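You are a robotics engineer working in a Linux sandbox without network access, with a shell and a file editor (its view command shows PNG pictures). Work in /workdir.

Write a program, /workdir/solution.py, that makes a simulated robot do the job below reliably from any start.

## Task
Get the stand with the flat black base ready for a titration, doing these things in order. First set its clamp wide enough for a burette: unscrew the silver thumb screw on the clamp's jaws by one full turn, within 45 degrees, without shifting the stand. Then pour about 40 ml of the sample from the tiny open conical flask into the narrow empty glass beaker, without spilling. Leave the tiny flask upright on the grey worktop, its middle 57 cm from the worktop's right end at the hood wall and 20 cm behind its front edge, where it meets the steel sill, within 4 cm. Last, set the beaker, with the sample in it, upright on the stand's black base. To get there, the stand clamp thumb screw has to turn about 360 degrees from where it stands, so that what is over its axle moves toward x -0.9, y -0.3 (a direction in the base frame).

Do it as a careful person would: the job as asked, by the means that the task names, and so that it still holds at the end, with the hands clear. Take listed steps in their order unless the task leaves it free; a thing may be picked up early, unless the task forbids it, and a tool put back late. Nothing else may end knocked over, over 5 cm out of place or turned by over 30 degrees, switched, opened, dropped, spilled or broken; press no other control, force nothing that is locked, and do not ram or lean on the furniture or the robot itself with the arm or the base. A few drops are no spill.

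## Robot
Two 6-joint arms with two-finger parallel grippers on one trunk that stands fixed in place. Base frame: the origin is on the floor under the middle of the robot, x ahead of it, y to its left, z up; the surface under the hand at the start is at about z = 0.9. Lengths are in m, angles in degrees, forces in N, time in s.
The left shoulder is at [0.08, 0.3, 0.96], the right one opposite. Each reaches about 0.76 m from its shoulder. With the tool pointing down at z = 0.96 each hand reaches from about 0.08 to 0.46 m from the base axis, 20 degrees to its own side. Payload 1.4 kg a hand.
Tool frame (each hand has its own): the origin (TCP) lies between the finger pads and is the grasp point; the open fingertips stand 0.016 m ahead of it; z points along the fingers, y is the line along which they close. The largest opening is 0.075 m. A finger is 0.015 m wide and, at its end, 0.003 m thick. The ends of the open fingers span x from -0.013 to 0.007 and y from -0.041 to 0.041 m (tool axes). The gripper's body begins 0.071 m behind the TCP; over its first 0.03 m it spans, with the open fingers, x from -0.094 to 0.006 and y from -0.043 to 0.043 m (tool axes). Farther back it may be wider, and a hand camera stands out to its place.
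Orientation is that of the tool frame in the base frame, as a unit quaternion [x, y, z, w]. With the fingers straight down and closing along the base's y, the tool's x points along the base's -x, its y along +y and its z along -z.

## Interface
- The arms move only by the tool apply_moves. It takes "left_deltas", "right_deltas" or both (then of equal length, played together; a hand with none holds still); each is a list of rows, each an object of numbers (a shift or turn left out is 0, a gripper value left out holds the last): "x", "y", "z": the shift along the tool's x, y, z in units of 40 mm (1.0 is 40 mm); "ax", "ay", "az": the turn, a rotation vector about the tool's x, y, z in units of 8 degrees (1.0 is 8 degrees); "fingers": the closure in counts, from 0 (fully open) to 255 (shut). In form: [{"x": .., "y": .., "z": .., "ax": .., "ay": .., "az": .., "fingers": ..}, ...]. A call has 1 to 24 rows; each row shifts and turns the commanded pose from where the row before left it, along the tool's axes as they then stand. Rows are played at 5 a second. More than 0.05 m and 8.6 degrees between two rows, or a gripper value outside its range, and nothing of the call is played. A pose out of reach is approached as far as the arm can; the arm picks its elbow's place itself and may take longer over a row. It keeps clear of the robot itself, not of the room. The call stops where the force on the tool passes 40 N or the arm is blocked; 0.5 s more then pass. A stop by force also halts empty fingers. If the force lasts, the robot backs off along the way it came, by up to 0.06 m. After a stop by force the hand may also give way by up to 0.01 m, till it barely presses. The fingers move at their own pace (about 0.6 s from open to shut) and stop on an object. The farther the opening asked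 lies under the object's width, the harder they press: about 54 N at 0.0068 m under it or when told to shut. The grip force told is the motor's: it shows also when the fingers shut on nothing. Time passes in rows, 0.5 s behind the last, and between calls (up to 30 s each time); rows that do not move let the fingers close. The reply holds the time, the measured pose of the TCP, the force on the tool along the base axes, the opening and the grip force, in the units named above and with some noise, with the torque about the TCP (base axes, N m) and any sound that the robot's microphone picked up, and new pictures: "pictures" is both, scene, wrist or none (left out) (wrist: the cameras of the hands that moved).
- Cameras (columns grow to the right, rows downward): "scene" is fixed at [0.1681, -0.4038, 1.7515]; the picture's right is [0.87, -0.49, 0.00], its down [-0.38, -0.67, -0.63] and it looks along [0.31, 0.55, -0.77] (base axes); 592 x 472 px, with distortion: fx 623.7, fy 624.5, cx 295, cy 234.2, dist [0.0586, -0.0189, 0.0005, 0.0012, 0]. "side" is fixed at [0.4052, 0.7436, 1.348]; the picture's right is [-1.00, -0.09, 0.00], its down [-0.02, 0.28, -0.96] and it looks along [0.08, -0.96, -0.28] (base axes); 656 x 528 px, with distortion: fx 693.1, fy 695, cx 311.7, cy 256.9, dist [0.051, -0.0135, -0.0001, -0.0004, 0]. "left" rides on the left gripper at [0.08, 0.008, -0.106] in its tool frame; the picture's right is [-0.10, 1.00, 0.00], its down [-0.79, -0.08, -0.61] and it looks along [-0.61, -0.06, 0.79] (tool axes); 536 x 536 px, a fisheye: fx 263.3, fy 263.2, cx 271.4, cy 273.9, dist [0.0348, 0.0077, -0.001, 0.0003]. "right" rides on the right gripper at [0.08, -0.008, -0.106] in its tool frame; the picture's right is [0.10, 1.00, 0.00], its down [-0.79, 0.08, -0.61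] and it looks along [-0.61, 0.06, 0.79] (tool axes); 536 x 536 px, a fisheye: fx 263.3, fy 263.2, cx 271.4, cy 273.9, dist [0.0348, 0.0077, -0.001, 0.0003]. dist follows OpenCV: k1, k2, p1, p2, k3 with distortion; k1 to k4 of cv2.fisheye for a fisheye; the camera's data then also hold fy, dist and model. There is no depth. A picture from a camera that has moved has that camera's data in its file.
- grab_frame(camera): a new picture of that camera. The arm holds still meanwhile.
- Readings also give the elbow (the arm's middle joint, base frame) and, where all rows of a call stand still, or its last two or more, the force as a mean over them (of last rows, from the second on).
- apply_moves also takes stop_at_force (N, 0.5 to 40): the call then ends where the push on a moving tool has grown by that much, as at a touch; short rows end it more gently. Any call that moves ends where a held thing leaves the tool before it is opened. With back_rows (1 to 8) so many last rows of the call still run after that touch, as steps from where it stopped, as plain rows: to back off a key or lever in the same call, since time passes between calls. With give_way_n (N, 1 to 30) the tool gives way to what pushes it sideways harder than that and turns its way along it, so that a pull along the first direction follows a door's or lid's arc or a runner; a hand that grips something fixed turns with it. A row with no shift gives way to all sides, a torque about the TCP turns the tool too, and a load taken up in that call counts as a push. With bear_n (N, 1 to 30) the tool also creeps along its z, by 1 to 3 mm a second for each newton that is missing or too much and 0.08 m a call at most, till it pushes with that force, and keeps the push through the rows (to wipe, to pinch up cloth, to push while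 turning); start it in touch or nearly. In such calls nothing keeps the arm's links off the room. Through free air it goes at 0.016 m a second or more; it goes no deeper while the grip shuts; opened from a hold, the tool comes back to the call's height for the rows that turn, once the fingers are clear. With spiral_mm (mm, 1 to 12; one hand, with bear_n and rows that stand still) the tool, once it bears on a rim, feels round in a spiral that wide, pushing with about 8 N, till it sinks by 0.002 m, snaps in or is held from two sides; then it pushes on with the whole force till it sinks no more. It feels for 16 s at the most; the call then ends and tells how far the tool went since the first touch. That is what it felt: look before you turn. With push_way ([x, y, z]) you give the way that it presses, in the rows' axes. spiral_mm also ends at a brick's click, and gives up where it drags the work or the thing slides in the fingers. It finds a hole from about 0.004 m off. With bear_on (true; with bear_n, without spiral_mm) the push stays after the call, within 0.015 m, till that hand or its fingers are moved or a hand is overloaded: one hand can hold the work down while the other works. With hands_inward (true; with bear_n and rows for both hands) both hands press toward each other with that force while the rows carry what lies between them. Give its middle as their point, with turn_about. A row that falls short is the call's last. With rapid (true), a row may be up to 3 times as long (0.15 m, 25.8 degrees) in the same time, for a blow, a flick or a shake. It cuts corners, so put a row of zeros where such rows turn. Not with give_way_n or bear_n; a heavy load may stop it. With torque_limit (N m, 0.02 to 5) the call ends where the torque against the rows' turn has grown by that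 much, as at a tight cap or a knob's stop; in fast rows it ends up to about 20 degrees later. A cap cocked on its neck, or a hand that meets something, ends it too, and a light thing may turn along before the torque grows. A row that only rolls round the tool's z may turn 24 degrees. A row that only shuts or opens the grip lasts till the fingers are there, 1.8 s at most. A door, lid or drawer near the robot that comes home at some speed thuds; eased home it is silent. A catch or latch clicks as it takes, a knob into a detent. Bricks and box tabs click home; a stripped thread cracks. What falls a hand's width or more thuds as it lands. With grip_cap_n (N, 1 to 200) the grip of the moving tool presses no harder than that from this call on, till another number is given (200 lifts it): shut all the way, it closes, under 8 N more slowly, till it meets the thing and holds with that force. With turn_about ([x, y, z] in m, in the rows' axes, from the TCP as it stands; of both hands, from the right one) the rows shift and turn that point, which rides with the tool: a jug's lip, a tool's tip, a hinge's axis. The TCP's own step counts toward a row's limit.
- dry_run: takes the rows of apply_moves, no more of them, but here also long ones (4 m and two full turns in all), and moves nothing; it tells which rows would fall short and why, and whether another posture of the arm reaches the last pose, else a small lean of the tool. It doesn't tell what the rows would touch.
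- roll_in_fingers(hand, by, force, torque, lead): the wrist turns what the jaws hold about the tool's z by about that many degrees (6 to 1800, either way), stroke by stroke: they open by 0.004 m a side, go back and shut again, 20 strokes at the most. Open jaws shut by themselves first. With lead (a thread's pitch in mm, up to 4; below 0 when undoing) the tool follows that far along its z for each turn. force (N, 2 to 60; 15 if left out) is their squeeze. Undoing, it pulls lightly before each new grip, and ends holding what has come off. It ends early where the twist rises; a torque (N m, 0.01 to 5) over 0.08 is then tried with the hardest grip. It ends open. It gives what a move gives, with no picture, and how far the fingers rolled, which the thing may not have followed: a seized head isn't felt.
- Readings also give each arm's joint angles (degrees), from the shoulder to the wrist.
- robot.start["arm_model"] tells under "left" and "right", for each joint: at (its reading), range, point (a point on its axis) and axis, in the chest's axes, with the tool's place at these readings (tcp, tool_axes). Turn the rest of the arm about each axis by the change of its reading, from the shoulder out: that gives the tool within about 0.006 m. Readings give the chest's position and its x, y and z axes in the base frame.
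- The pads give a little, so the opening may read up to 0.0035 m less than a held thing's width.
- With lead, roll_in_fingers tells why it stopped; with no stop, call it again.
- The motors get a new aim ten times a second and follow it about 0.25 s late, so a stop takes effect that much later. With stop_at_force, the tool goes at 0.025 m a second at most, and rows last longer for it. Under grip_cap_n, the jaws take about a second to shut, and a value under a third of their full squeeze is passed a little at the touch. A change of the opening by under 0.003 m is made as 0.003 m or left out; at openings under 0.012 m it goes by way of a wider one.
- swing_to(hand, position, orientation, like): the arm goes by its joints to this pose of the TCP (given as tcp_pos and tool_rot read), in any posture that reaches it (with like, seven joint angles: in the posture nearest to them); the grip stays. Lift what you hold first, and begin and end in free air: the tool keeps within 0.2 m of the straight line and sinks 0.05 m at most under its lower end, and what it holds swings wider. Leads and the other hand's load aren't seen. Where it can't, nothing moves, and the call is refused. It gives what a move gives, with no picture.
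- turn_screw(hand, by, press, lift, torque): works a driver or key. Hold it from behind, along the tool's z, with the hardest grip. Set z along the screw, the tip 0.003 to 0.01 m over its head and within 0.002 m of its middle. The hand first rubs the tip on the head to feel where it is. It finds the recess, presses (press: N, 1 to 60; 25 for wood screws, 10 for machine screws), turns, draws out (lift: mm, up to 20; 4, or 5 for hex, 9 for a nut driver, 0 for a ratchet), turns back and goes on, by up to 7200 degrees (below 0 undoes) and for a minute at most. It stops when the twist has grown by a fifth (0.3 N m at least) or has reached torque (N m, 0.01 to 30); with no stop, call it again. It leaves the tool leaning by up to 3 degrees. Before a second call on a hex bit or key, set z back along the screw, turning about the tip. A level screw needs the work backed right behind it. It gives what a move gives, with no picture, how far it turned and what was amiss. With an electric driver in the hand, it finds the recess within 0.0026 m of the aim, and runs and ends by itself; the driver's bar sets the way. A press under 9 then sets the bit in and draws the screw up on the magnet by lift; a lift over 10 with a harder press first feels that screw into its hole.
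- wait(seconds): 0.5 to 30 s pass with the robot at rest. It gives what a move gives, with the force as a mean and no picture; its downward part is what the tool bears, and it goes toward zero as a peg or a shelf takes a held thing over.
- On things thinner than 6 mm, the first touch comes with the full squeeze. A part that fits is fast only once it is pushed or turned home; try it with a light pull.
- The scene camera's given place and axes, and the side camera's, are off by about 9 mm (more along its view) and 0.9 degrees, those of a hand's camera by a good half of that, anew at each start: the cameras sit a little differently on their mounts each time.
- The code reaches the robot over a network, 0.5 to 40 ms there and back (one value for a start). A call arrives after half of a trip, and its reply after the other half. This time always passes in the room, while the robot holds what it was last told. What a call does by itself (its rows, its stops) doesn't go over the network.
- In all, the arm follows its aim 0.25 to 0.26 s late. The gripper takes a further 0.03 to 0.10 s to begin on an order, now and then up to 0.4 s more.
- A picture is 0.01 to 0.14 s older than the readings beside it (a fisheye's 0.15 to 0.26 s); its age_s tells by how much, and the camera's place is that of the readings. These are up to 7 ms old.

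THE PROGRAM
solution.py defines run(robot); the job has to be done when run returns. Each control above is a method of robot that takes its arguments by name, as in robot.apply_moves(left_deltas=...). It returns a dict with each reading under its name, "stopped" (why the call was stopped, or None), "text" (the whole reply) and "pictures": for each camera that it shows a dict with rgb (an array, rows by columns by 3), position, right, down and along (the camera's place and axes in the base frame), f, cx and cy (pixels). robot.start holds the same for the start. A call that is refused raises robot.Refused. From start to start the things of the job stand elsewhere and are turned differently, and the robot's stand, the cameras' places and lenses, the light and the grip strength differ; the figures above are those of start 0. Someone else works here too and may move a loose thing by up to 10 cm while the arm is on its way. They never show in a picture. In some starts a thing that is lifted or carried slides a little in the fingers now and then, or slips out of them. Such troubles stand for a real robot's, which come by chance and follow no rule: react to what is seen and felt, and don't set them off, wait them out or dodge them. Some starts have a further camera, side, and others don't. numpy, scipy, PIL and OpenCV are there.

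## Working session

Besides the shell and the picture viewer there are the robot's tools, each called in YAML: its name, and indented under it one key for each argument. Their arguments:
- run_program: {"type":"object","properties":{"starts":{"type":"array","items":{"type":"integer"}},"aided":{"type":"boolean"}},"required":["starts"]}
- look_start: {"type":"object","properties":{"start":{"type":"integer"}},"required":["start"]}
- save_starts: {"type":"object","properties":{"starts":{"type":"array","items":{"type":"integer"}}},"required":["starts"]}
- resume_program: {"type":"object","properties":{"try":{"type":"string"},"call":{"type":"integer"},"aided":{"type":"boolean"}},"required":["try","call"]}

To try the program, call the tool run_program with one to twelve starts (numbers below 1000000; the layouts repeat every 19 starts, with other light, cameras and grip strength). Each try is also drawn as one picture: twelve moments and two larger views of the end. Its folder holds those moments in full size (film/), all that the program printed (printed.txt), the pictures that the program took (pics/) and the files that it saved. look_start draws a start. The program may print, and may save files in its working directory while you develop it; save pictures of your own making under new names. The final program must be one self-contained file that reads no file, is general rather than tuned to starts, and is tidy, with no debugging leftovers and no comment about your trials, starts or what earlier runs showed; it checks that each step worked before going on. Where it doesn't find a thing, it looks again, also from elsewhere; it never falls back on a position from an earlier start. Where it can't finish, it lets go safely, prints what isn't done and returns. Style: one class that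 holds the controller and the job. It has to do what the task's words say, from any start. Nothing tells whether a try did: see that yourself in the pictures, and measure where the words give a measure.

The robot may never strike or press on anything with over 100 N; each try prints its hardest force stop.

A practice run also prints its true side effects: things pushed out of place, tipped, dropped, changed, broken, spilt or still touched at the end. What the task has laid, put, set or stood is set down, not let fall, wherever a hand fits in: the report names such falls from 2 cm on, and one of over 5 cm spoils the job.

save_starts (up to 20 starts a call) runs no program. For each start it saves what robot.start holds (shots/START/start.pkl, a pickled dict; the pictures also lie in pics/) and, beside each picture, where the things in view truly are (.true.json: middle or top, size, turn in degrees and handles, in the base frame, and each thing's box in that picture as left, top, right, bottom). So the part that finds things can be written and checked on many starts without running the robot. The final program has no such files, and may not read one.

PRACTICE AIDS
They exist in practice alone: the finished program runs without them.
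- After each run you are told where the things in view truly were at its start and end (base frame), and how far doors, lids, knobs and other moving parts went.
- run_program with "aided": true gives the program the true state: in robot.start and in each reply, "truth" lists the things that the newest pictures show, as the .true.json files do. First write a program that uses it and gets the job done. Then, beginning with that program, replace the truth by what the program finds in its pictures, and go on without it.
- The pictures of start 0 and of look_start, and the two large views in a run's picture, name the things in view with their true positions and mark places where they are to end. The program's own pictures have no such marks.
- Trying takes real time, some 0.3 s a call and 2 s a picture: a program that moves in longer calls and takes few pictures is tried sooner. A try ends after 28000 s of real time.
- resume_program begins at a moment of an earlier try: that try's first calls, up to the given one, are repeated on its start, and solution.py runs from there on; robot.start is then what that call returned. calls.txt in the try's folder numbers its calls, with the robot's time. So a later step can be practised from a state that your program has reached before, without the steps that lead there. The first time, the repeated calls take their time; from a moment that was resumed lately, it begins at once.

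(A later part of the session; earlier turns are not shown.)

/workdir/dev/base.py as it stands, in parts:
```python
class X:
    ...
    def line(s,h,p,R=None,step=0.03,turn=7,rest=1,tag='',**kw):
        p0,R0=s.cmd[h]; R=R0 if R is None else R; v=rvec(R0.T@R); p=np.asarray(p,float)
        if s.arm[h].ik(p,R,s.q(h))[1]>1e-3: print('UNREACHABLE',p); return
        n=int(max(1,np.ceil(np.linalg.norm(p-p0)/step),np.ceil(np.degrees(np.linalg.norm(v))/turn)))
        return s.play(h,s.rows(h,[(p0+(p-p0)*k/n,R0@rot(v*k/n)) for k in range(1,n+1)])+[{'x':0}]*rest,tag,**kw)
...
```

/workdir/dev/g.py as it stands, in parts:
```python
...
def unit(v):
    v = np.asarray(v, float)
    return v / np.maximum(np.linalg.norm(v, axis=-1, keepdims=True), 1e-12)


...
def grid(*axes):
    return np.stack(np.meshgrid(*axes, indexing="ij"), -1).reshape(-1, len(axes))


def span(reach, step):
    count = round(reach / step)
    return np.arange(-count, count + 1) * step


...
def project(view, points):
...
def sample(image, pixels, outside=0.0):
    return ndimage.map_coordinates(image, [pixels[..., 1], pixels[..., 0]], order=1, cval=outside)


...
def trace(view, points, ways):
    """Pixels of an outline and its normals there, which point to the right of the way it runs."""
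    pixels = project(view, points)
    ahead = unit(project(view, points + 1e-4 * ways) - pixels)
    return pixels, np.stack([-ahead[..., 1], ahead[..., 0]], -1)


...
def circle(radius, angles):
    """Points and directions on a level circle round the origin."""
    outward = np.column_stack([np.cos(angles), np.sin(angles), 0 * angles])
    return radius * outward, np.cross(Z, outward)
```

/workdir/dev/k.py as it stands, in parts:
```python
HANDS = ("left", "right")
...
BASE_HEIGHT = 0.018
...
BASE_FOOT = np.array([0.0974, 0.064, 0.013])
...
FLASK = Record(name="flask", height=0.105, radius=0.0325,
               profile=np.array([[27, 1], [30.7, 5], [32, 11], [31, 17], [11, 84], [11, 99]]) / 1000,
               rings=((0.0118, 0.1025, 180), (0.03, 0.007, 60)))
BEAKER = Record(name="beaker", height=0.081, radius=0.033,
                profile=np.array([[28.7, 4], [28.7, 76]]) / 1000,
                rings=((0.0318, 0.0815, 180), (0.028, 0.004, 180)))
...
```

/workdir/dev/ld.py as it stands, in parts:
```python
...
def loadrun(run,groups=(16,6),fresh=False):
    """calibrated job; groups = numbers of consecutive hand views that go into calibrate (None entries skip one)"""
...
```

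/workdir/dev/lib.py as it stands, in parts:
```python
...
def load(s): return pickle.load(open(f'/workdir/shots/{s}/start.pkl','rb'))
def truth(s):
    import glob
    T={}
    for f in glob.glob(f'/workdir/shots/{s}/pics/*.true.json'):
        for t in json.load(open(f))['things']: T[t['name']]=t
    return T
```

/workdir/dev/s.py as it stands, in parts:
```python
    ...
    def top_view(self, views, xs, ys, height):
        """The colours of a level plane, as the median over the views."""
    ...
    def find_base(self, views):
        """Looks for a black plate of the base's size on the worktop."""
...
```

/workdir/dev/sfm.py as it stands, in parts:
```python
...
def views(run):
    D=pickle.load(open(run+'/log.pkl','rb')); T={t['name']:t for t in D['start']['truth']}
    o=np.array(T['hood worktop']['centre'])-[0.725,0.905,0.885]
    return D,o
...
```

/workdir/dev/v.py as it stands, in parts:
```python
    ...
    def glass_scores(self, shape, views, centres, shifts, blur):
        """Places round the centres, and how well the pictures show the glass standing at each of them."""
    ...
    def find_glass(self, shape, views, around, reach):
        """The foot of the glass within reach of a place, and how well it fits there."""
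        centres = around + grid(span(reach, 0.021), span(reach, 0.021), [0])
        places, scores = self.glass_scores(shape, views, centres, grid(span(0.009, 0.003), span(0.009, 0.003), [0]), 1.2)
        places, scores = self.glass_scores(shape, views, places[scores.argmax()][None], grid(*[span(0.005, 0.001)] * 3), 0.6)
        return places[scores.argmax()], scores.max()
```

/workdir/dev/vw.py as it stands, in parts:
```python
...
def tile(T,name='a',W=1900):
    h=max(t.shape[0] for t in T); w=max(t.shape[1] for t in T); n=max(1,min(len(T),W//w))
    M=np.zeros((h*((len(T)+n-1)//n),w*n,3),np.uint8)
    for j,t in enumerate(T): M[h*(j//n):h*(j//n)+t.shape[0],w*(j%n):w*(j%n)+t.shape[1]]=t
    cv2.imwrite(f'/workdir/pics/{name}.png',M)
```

View /workdir/pics/a.png

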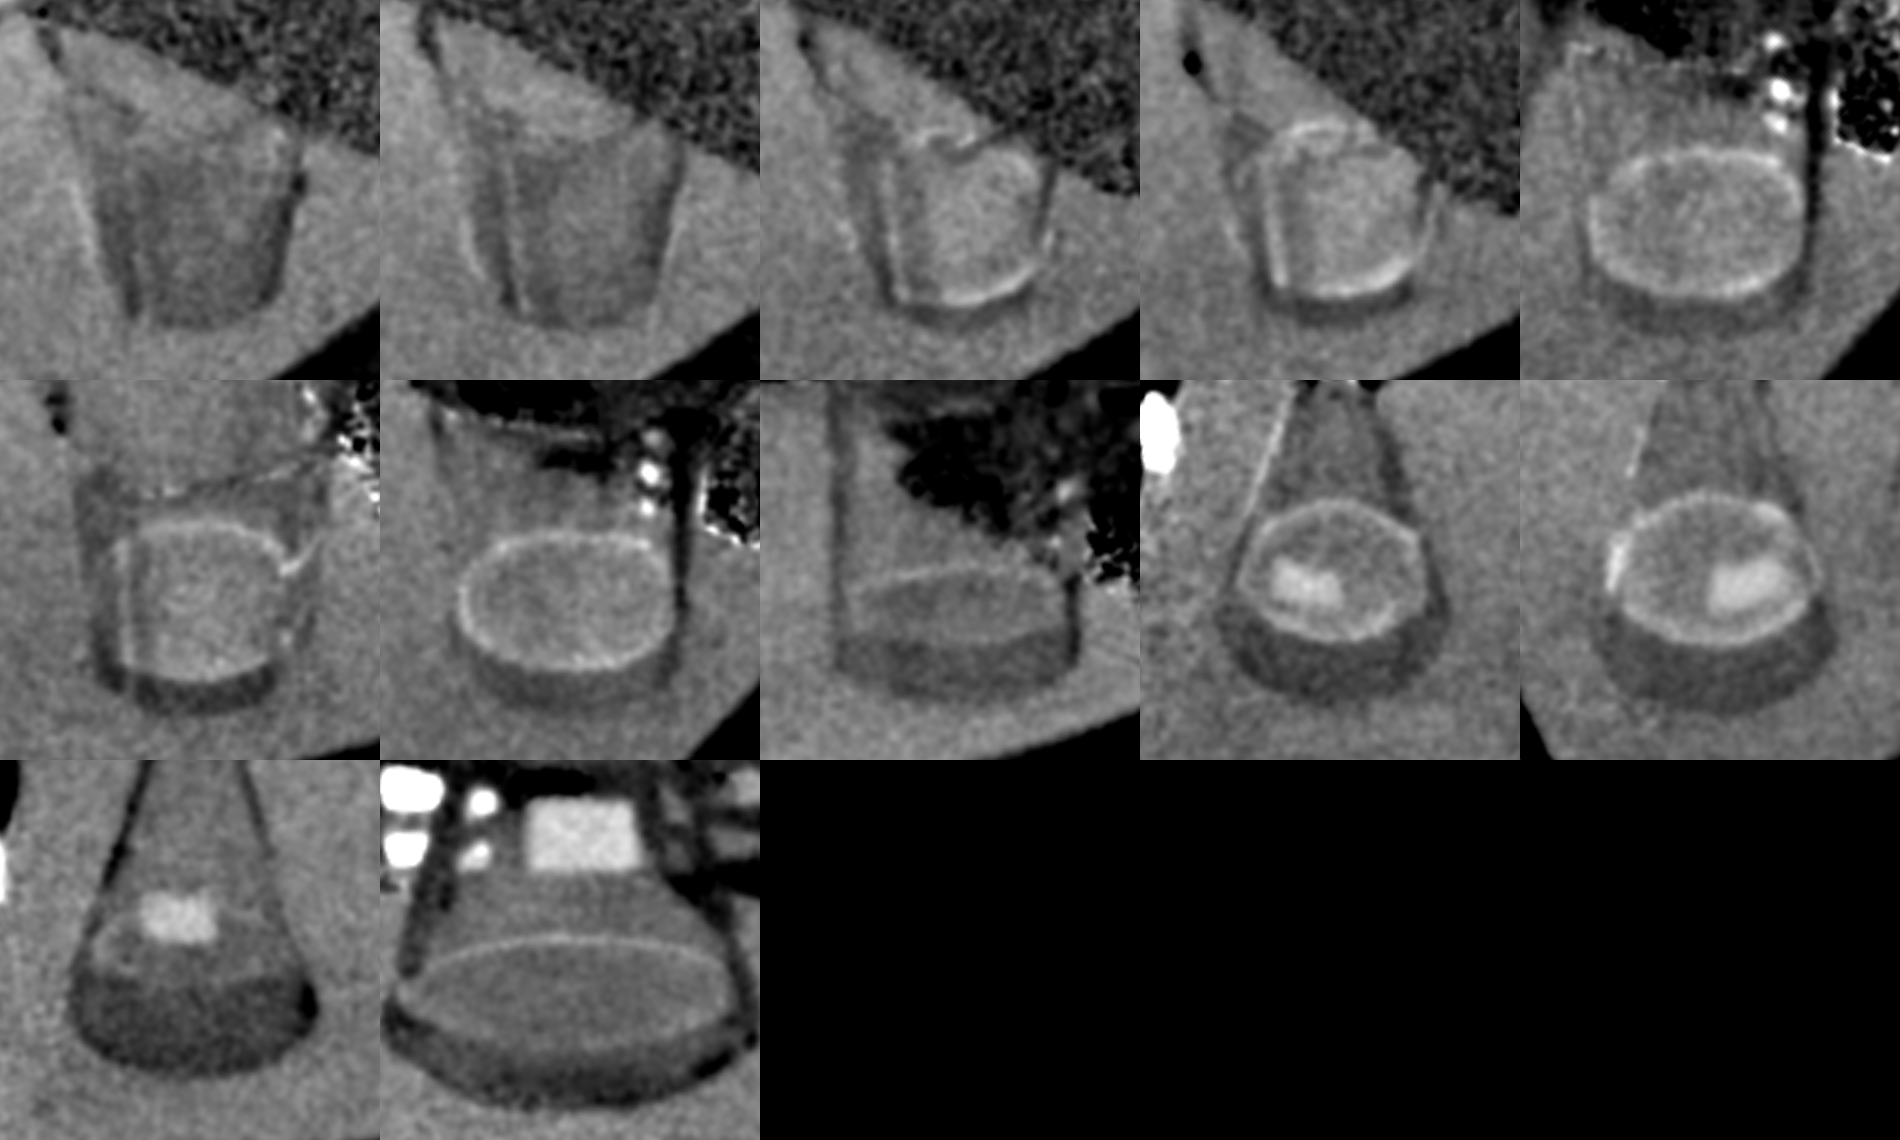

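```bash
cd /workdir/dev; export OMP_NUM_THREADS=1; cat > t33.py <<'E'
from ld import *
j,L=loadrun('016',(16,3)); b=j.find_base(j.views[:16]); foot=b[:3]-BASE_HEIGHT*Z
be=j.find_glass(BEAKER,j.views[16:],foot+0.1*Y,0.21)[0]; fl=j.find_glass(FLASK,j.views[16:],foot+0.1*Y,0.21)[0]
def tint(v):
    c=np.log(ndimage.gaussian_filter(v.rgb.astype(np.float32),(0.8,0.8,0))+5); return (c[...,1]+c[...,2])/2-c[...,0]+0*v.grey
def prof(v,p,r,hs,a0,a1):
    t=tint(v); e=v.p-p; f=np.arctan2(e[1],e[0]); out=[]
    for h in hs:
        pts,w=circle(r(h),f+np.radians(np.arange(a0,a1,3.))); px,n=trace(v,p+h*Z+pts,w)
        s=np.sign(((px-project(v,p+h*Z))*n).sum(1))[:,None]*n
        out.append(np.nanmean(np.clip(sample(t,px-1.2*s,np.nan)-sample(t,px+2*s,np.nan),-0.05,0.05)))
    return np.array(out)
hs=np.arange(0,0.04,0.00025)
def own(v,shape,p):
    P,s=j.glass_scores(shape,[v],p[None],grid(*[span(0.005,0.0005)]*2,[0]),0.6); return P[s.argmax()],s.max()
rb=lambda h:0.027; rf=lambda h:np.interp(h,*FLASK.profile.T[::-1])-0.0015
held=lambda v:v.tool[0]+v.tool[1]@[-0.004,0,0.006]-0.089*Z
for nm,v,p,sh,r in [(i,L[i],be,BEAKER,rb) for i in (10,11,12,13,14,15,16,18,19,20,21,22)]+[('f',v,fl,FLASK,rf) for v in j.views[16:]+L[:3]]+[('h',L[i],held(L[i]),FLASK,rf) for i in (3,16,17)]:
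    q,s=own(v,sh,p); e=v.p-q; o=[]
    for a in((-60,60),(120,240),(-180,180)):
        pr=prof(v,q,r,hs,*a); o+=['%5.1f %.3f'%(hs[np.nanargmax(pr)]*1000,np.nanmax(pr))]
    print(nm,((q-p)*1000).round(1),'%.2f'%s,'elev %.0f d %.2f'%(np.degrees(np.arctan2(e[2]-0.02,np.hypot(*e[:2]))),np.linalg.norm(e)),' | '.join(o))
E
python3 t33.py 2>&1 | grep -v Warn
```

```text
base 1.2770606 [ 0.5191 -0.061   0.9124  0.0047] 0.8984320121898985
10 [0. 0. 0.] 0.20 elev 51 d 0.23  38.5 0.005 |  36.5 0.008 |  36.8 0.001
11 [0.5 0.  0. ] 0.18 elev 52 d 0.23  39.8 -0.000 |  19.8 0.002 |  19.2 -0.003
12 [ 1.5 -0.5  0. ] 0.21 elev 53 d 0.23   6.8 0.002 |  38.0 0.005 |   6.2 -0.005
13 [0.5 0.  0. ] 0.18 elev 54 d 0.23  13.5 0.029 |  17.0 0.010 |  14.2 0.013
14 [ 1.  -0.5  0. ] 0.19 elev 55 d 0.24  17.0 0.032 |  18.2 0.023 |  17.8 0.023
15 [1.5 2.5 0. ] 0.22 elev 43 d 0.22  18.0 0.040 |  18.0 0.029 |  18.0 0.030
16 [ 2.  -1.5  0. ] 0.24 elev 21 d 0.23  17.8 0.015 |  19.5 0.036 |  18.8 0.019
18 [ 0. -1.  0.] 0.30 elev 50 d 0.23  16.8 0.033 |  15.8 0.030 |  16.2 0.023
19 [0.5 0.  0. ] 0.29 elev 40 d 0.23  17.5 0.042 |  17.8 0.027 |  17.5 0.030
20 [-1.  -0.5  0. ] 0.23 elev 21 d 0.22  18.0 0.019 |  18.0 0.013 |  18.0 0.017
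21 [-2.  0.  0.] 0.21 elev 10 d 0.22  11.5 0.016 |  19.0 0.024 |   9.0 0.013
22 [2. 0. 0.] 0.25 elev 7 d 0.15  20.5 0.014 |  18.5 0.030 |  10.2 0.014
f [0. 0. 0.] 0.31 elev 51 d 0.26  29.0 0.039 |  23.5 0.032 |  28.2 0.018
f [-0.5 -0.5  0. ] 0.30 elev 51 d 0.24  29.2 0.042 |  25.2 0.032 |  28.8 0.028
f [ 2. -1.  0.] 0.27 elev 28 d 0.25  38.5 0.019 |  26.0 0.017 |  27.0 0.012
f [ 3.  -0.5  0. ] 0.33 elev 15 d 0.22  35.2 0.015 |  39.8 0.016 |  39.8 0.007
f [4.  0.5 0. ] 0.28 elev 18 d 0.16  39.2 0.016 |  11.0 0.009 |   7.8 0.006
f [ 4. -1.  0.] 0.19 elev 18 d 0.16  39.5 0.015 |   9.0 0.007 |  39.5 0.008
h [2. 0. 0.] 0.19 elev 19 d 0.16  39.8 0.013 |  35.8 0.011 |  35.0 0.003
h [ 2.5 -3.   0. ] 0.28 elev 18 d 0.16  14.2 0.027 |  14.0 0.028 |  14.0 0.022
h [ 2.5 -1.5  0. ] 0.24 elev 18 d 0.16  14.5 0.026 |  13.0 0.023 |  13.8 0.014
```

```bash
cd /workdir/dev; export OMP_NUM_THREADS=1; cat > t34.py <<'E'
from ld import *
from vw import rect
j,L=loadrun('016',(16,3)); b=j.find_base(j.views[:16]); foot=b[:3]-BASE_HEIGHT*Z
print(j.truth['narrow beaker'],j.truth['tiny conical flask'])
be=j.find_glass(BEAKER,j.views[16:],foot+0.1*Y,0.21)[0]
def rct(v,o,res=0.00015,ur=(-0.042,0.042),vr=(-0.012,0.092)):
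    e=v.p-o; u=unit(np.cross(Z,e)); us=np.arange(*ur,res); vs=np.arange(vr[1],vr[0],-res)
    P=o+us[None,:,None]*u+vs[:,None,None]*Z; uv=project(v,P).astype(np.float32)
    im=cv2.remap(np.ascontiguousarray(v.rgb[...,::-1]),uv[...,0],uv[...,1],cv2.INTER_CUBIC); im=(255*(im/255)**(1/1.3)).astype(np.uint8)
    D=np.hypot(*e[:2])
    for r in(-0.03,0.03,-0.027,0.027):
        x=int(round((r/np.sqrt(1-r*r/D/D)-ur[0])/res))
        for z in np.arange(0,0.09,0.01): cv2.circle(im,(x,int(round((vr[1]-z)/res))),2,(0,0,255) if abs(r)>0.028 else (0,255,0),-1)
    return im
tile([rct(L[i],be) for i in (20,22,23)])
print([ (np.round(v.tool[0],4),v.opening) for v in L[22:24]])
E
python3 t34.py 2>&1 | grep -v Warn
```

```text
base 1.2770606 [ 0.5191 -0.061   0.9124  0.0047] 0.8984320121898985
{'name': 'narrow beaker', 'centre': [0.447, 0.059, 0.941], 'size': [0.064, 0.064, 0.081], 'yaw': -32.0, 'tilt': 0, 'foot_top_z': [0.9, 0.981]} {'name': 'tiny conical flask', 'centre': [0.46, 0.15, 0.953], 'size': [0.065, 0.065, 0.105], 'yaw': -90.0, 'tilt': 0, 'foot_top_z': [0.9, 1.005]}
[(array([0.432 , 0.0642, 0.943 ]), 0.0747), (array([0.4329, 0.0649, 0.9431]), 0.0593)]
```

View /workdir/pics/a.png

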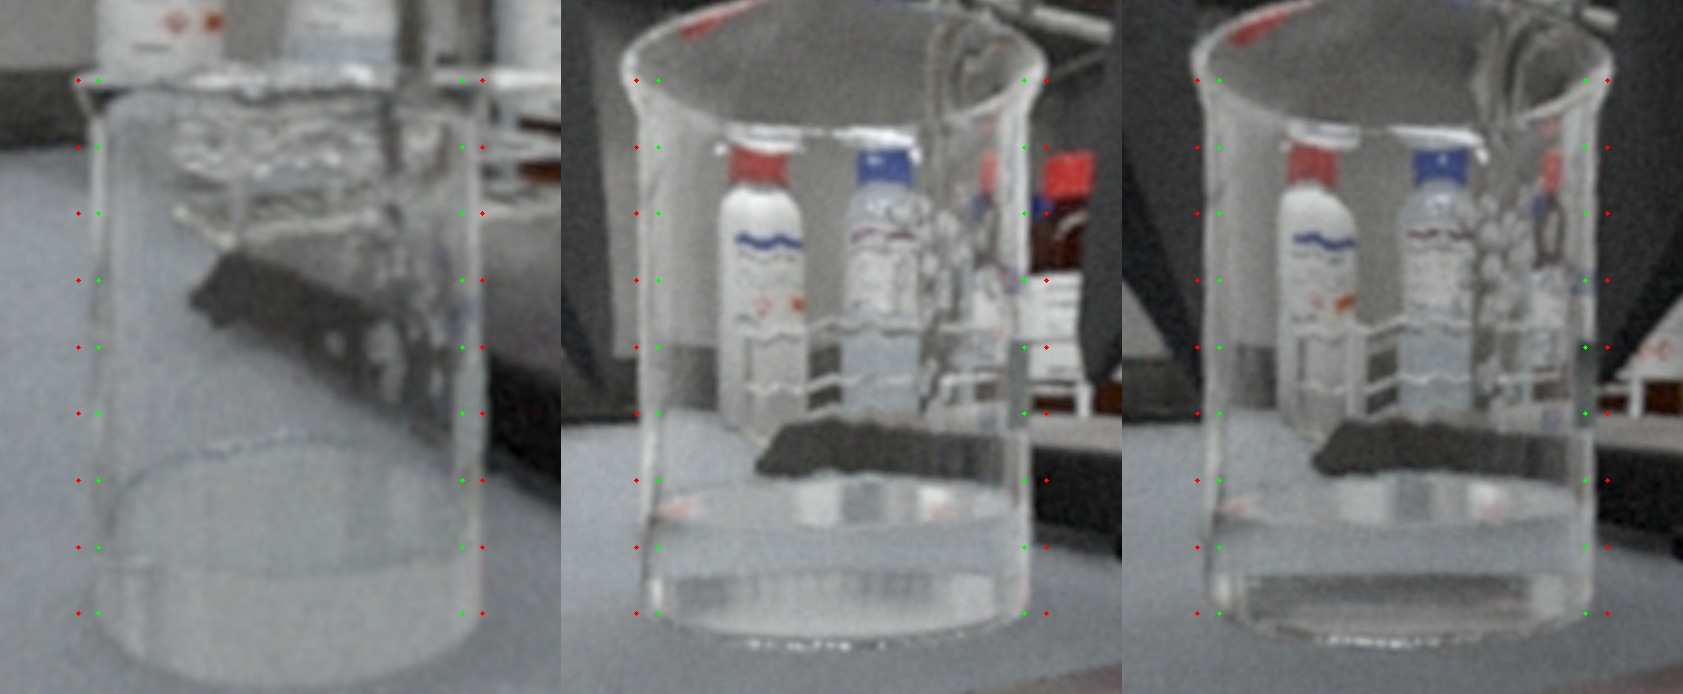

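```bash
cd /workdir/dev; python3 - <<'E'
import json,glob
for i in range(19):
    T={t['name']:t for f in glob.glob(f'/workdir/shots/{i}/pics/*.true.json') for t in (lambda d:d if isinstance(d,list) else d['things'])(json.load(open(f)))}
    print(i,T['narrow beaker']['yaw'],T['tiny conical flask']['yaw'],end=' | ')
print(); print(T['tiny conical flask'],T['narrow beaker'])
E
ls /workdir/shots
```

```text
0 -32.0 -90.0 | 1 2.0 -90.0 | 2 -178.0 108.0 | 3 -4.0 113.0 | 4 -76.0 -65.0 | 5 173.0 -90.0 | 6 -20.0 -3.0 | 7 112.0 -14.0 | 8 -61.0 -80.0 | 9 -28.0 -175.0 | 10 -90.0 89.0 | 11 -90.0 148.0 | 12 104.0 -179.0 | 13 -170.0 98.0 | 14 -87.0 92.0 | 15 78.0 106.0 | 16 -84.0 49.0 | 17 -109.0 173.0 | 18 -99.0 -14.0 | 
{'name': 'tiny conical flask', 'centre': [0.478, 0.146, 0.953], 'size': [0.065, 0.065, 0.105], 'yaw': -14.0, 'tilt': 0, 'foot_top_z': [0.9, 1.005], 'box': [54, 323, 105, 399]} {'name': 'narrow beaker', 'centre': [0.469, 0.056, 0.941], 'size': [0.064, 0.064, 0.081], 'yaw': -99.0, 'tilt': 0, 'foot_top_z': [0.9, 0.981], 'box': [18, 317, 74, 381]}
0
1
10
11
12
13
14
15
16
17
18
2
3
4
5
6
7
8
9
```

```bash
cd /workdir/dev; export OMP_NUM_THREADS=1; cat > t35.py <<'E'
from ld import *
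ims=[]
for run,g in(('016',(16,3)),('014',(16,))):
    j,L=loadrun(run,g,fresh=True); b=j.find_base(j.views[:16])
    P=[]
    for a,c,m in j.pairs:
        A,B=j.views[a],j.views[c]; u,w=A.rays[m[:,0]]@A.R.T,B.rays[m[:,1]]@B.R.T; n=np.cross(u,w); base=B.p-A.p; s=(n*n).sum(1)
        ta,tb=(np.cross(base,w)*n).sum(1)/s,(np.cross(base,u)*n).sum(1)/s
        ok=(s>0.15**2)&(np.abs(n@base)/np.sqrt(s)<0.002)&(ta>0.05)&(tb>0.05); P.append((A.p+ta[:,None]*u)[ok])
    P=np.vstack(P); from scipy.spatial import cKDTree
    cnt=np.array([len(x) for x in cKDTree(P).query_ball_point(P,0.006)]); print(len(P),(cnt>=3).sum())
    xs,ys=np.arange(0.25,0.8,0.001),np.arange(-0.3,0.5,0.001)
    im=np.ascontiguousarray(np.nan_to_num(j.top_view(j.views[:8],xs,ys,b[2]-0.018))[::-1,::-1,::-1].astype(np.uint8))
    for p,c in zip(P,cnt):
        h=p[2]-b[2]+0.018
        if 0.012<h<0.35: cv2.circle(im,(int((0.5-p[1])*1000),int((0.8-p[0])*1000)),3 if c>=3 else 1,(0,255,0) if h<0.04 else (0,255,255) if h<0.08 else (0,0,255) if h<0.15 else (255,0,255),-1)
    ims.append(im)
tile(ims)
E
python3 t35.py 2>&1 | grep -v Warn
```

```text
base 1.2770606 [ 0.5191 -0.061   0.9124  0.0047] 0.8984320121898985
4206 1857
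base 1.2260088 [ 0.5734 -0.0072  0.9163  0.022 ] 0.9072473517671943
2967 1059
```

View /workdir/pics/a.png

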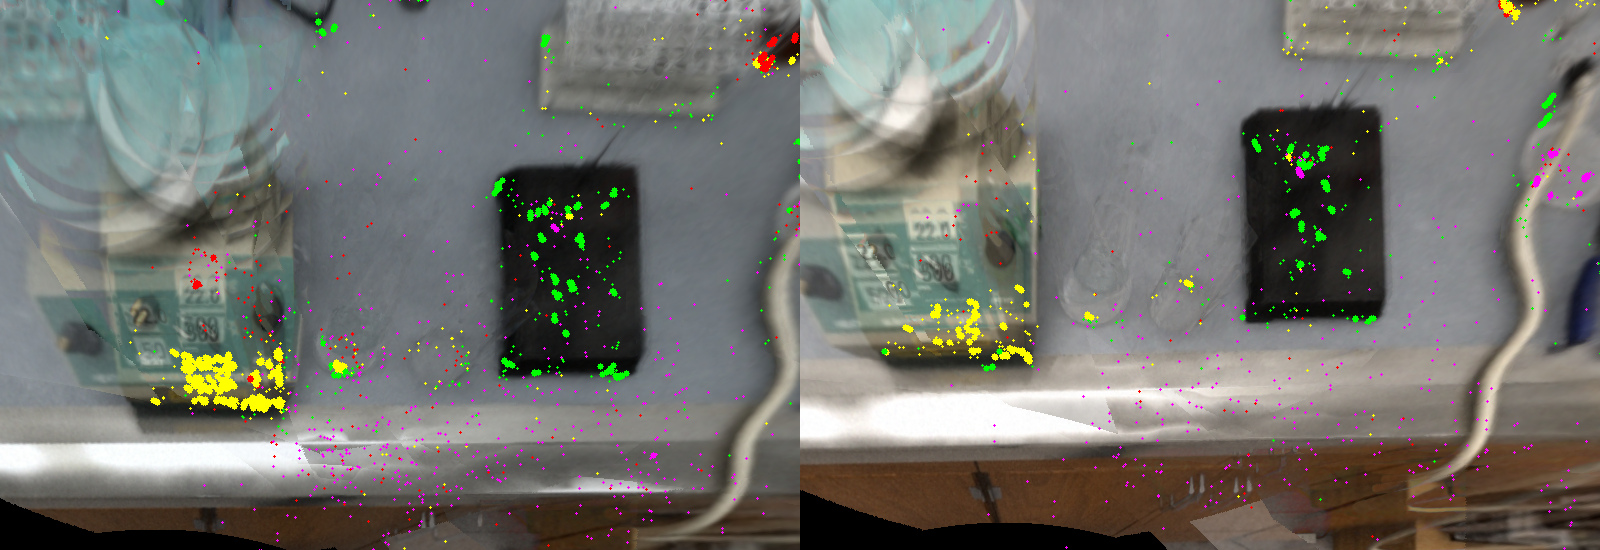

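```bash
cd /workdir/dev; export OMP_NUM_THREADS=1; cat > t36.py <<'E'
from ld import *
j,L=loadrun('016',(16,3)); b=j.find_base(j.views[:16])
xs,ys=np.arange(0.3,0.9,0.0015),np.arange(-0.7,-0.15,0.0015); ims=[]
for i,v in enumerate(j.views[:16]):
    if i in(0,1,7,9,10,11): continue
    im=np.ascontiguousarray(np.nan_to_num(j.top_view([v],xs,ys,b[2]-0.018))[::-1,::-1,::-1].astype(np.uint8))
    cv2.putText(im,str(i),(3,14),0,0.5,(0,255,255),1); x=int((-0.15-(b[1]-0.405))/0.0015); cv2.line(im,(x,0),(x,20),(0,0,255),1); cv2.line(im,(x,380),(x,400),(0,0,255),1); ims.append(im)
tile(ims)
E
python3 t36.py 2>&1 | grep -v Warn
```

```text
base 1.2770606 [ 0.5191 -0.061   0.9124  0.0047] 0.8984320121898985
```

View /workdir/pics/a.png

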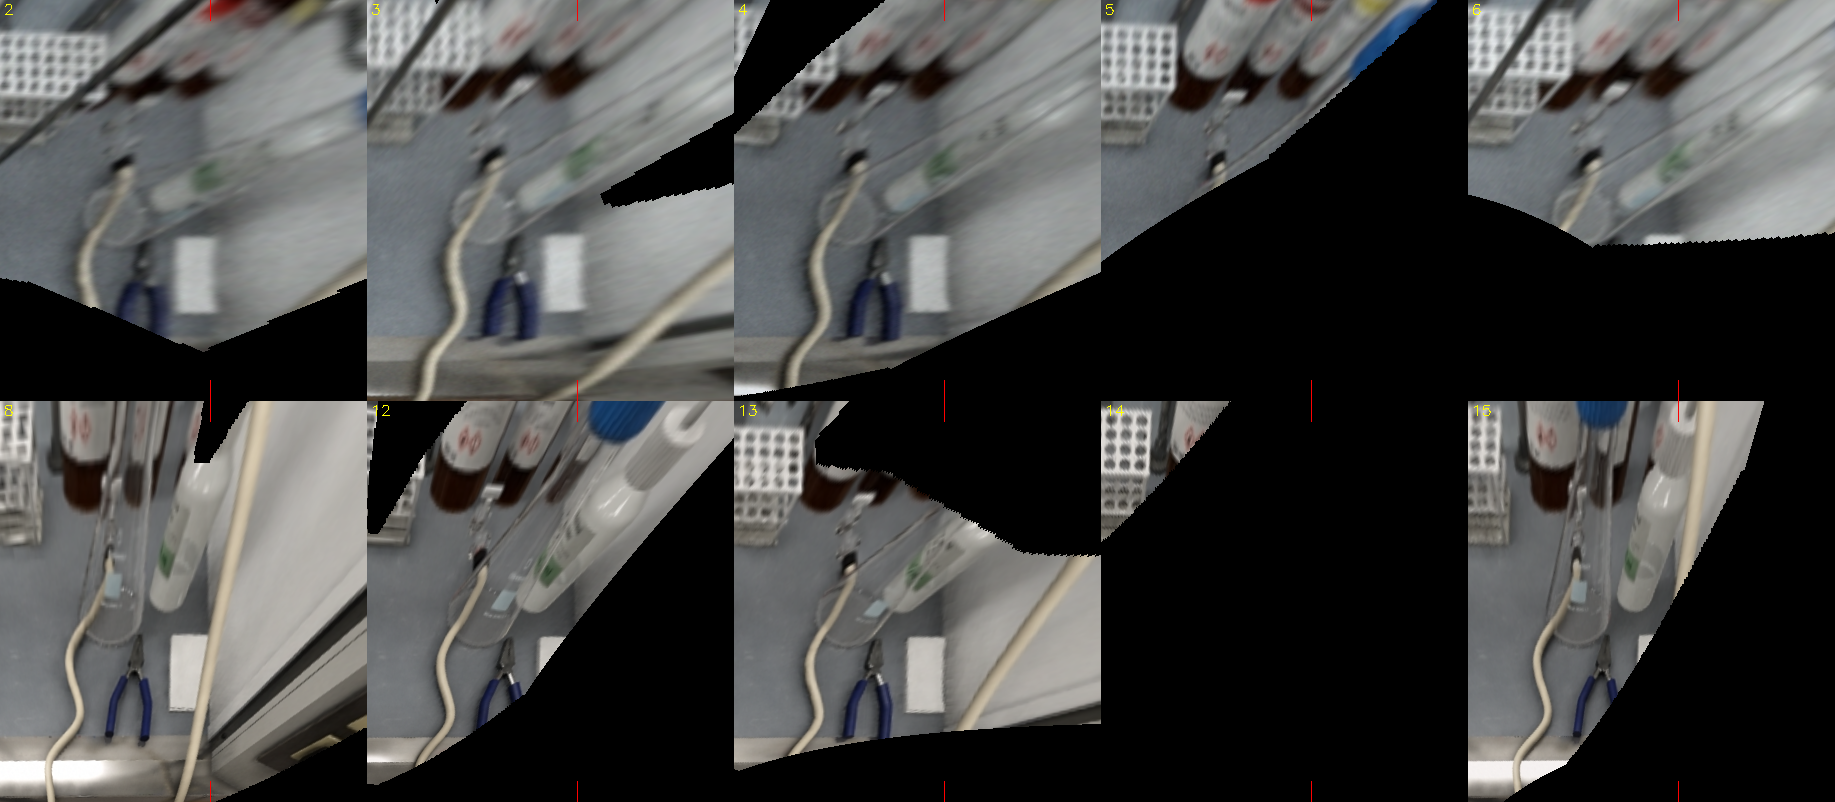

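```bash
cd /workdir/dev; export OMP_NUM_THREADS=1; ls ../runs; cat > t36.py <<'E'
from ld import *
S.say=lambda *a:None
ims=[]
for run in sys.argv[1:]:
    j,L=loadrun(run,(16,)); b=j.find_base(j.views[:16])
    xs,ys=b[0]+np.arange(-0.22,0.3,0.003),b[1]+np.arange(-0.6,0.5,0.003); G=grid(xs,ys,[b[2]-0.018]); d=(np.abs(G-b[:3])-BASE_FOOT)[:,:2].max(1).reshape(len(xs),-1)
    ring=(d>0.015)&(d<0.05)&(xs>b[0]-0.08)[:,None]; T=[]
    for h in HANDS:
        C=[np.log(j.top_view([v],xs,ys,b[2]-0.018)+10) for v in j.views[:16] if v.hand==h]; C=np.array(C); B=C[...,2]-C[...,0]
        ref=np.nanmedian(B[:,ring]); print(run,h,ref.round(3),np.exp(np.nanmedian(C[:,ring],(0,1))).round(),end='; '); T+=list(B-ref)
    print()
    T=np.nanmedian([cv2.blur(t,(3,3)) for t in T] if 0 else T,0)
    im=np.repeat(np.clip(np.nan_to_num(180+T*1000),0,255)[::-1,::-1,None],3,2).astype(np.uint8); im=cv2.resize(im,None,fx=1.7,fy=1.7)
    x=int((0.5+0.405)/0.003*1.7); cv2.line(im,(x,0),(x,20),(0,0,255),1); ims.append(im)
tile(ims)
E
python3 t36.py 016 014 013 012 011 010 009 008 2>&1 | grep -v -e Warn -e "T=" -e "ref="
```

```text
002_start0
003_start0
003_start13
003_start7
003_start9
004_start0
005_start0
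005_start1
005_start13
005_start9
006_start0
007_start0
008_start0
008_start4
008_start5
008_start6
009_start4
009_start6
010_start4
010_start5
011_start4
011_start5
012_start4
012_start5
013_start5
014_start5
015_start0
016_start0
016 left 0.094 [117. 124. 129.]; 016 right 0.041 [122. 125. 127.]; 
014 left 0.031 [144. 146. 149.]; 014 right 0.047 [130. 135. 136.]; 
013 left 0.031 [144. 146. 149.]; 013 right 0.047 [130. 135. 136.]; 
012 left 0.046 [122. 127. 128.]; 012 right 0.113 [133. 140. 149.]; 
011 left 0.046 [122. 127. 128.]; 011 right 0.113 [133. 140. 149.]; 
010 left 0.046 [122. 127. 128.]; 010 right 0.113 [134. 141. 149.]; 
009 left 0.046 [122. 127. 128.]; 009 right 0.113 [134. 140. 149.]; 
008 left 0.094 [118. 124. 129.]; 008 right 0.041 [122. 125. 127.]; 
```

View /workdir/pics/a.png

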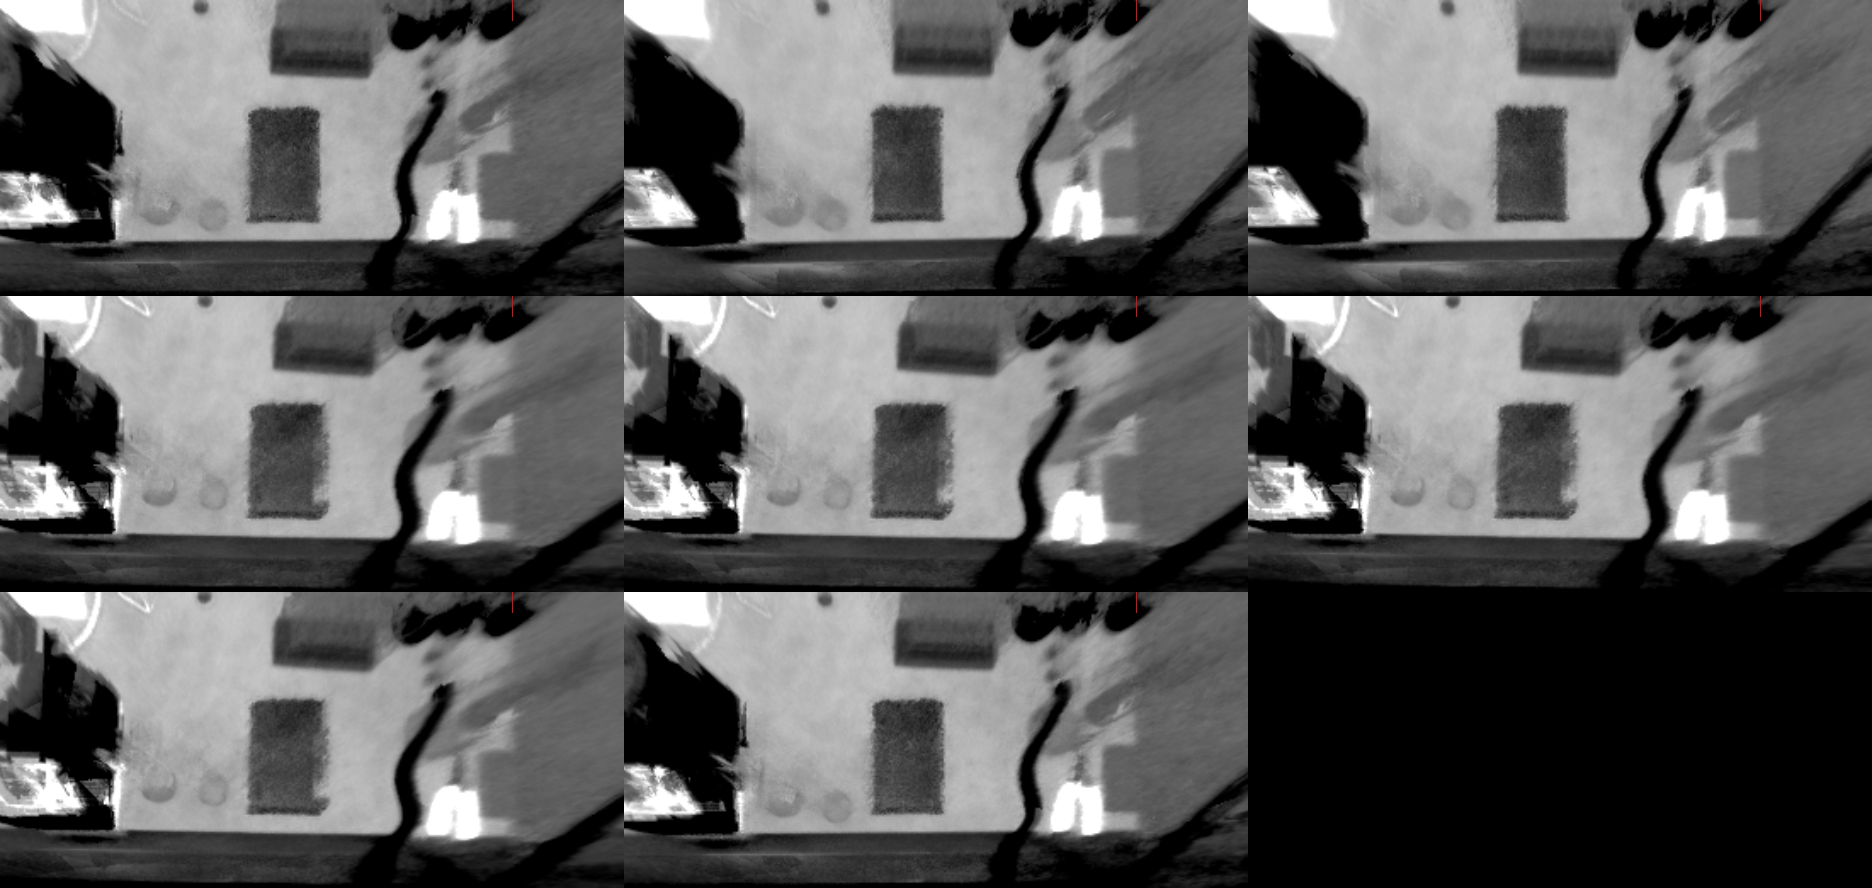

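```bash
cd /workdir/dev; export OMP_NUM_THREADS=1; cat > t37.py <<'E'
from ld import *
S.say=lambda *a:None
j,L=loadrun('014',(16,6)); b=j.find_base(j.views[:16]); print(b)
T={}
for v in j.views+L: T.update(getattr(v,'truth',{}))
for n in T:
    if 'stand' in n or 'hot' in n: print({k:x for k,x in T[n].items() if k!='box'})
ims=[]
for v in [j.views[i] for i in (3,5,6,11,14,16)]:
    xs,ys=b[0]+np.arange(-0.08,0.12,0.0005),b[1]+np.arange(-0.07,0.07,0.0005)
    im=np.ascontiguousarray(np.nan_to_num(j.top_view([v],xs,ys,b[2]+0.191))[::-1,::-1,::-1].astype(np.uint8))
    for x in range(0,400,40):
        for y in range(20,280,40): cv2.circle(im,(y,x),3 if (x,y)==(240,140) else 1,(0,0,255),-1)
    ims.append(im)
tile(ims)
E
python3 t37.py 2>&1 | grep -v -e Warn
```

```text
[ 0.5738 -0.0061  0.9155  0.0222]
{'name': 'stand clamp thumb screw', 'centre': [0.607, -0.042, 1.11], 'handles': [[0.608, -0.045, 1.11]], 'moves': 'turns', 'axis': [0.32, -0.95, 0.0], 'pivot': [0.603, -0.03, 1.11], 'now': 315.4, 'shut_open': [0.0, 720.0]}
{'name': 'retort stand base', 'top': [0.567, -0.037, 0.919], 'size': [0.08, 0.1], 'yaw': -90.0}
{'name': 'stand clamp jaw', 'centre': [0.577, -0.024, 1.109], 'moves': 'turns', 'axis': [0.0, 0.0, -1.0], 'pivot': [0.593, -0.026, 1.109], 'now': 0.1, 'shut_open': [0.0, 55.0]}
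{'name': 'retort stand', 'centre': [0.579, -0.015, 1.21], 'size': [0.132, 0.202, 0.62], 'yaw': -90.0, 'tilt': 0, 'foot_top_z': [0.9, 1.52]}
{'name': 'hotplate power switch', 'centre': [0.549, 0.258, 0.929], 'handles': [[0.549, 0.255, 0.929]], 'moves': 'turns', 'axis': [-1.0, 0.0, 0.0], 'pivot': [0.549, 0.26, 0.928], 'now': 11.0, 'shut_open': [-11.0, 11.0]}
{'name': 'hotplate stirrer', 'centre': [0.563, 0.338, 1.15], 'size': [0.153, 0.238, 0.5], 'yaw': -90.0, 'tilt': 0, 'foot_top_z': [0.9, 1.4]}
```

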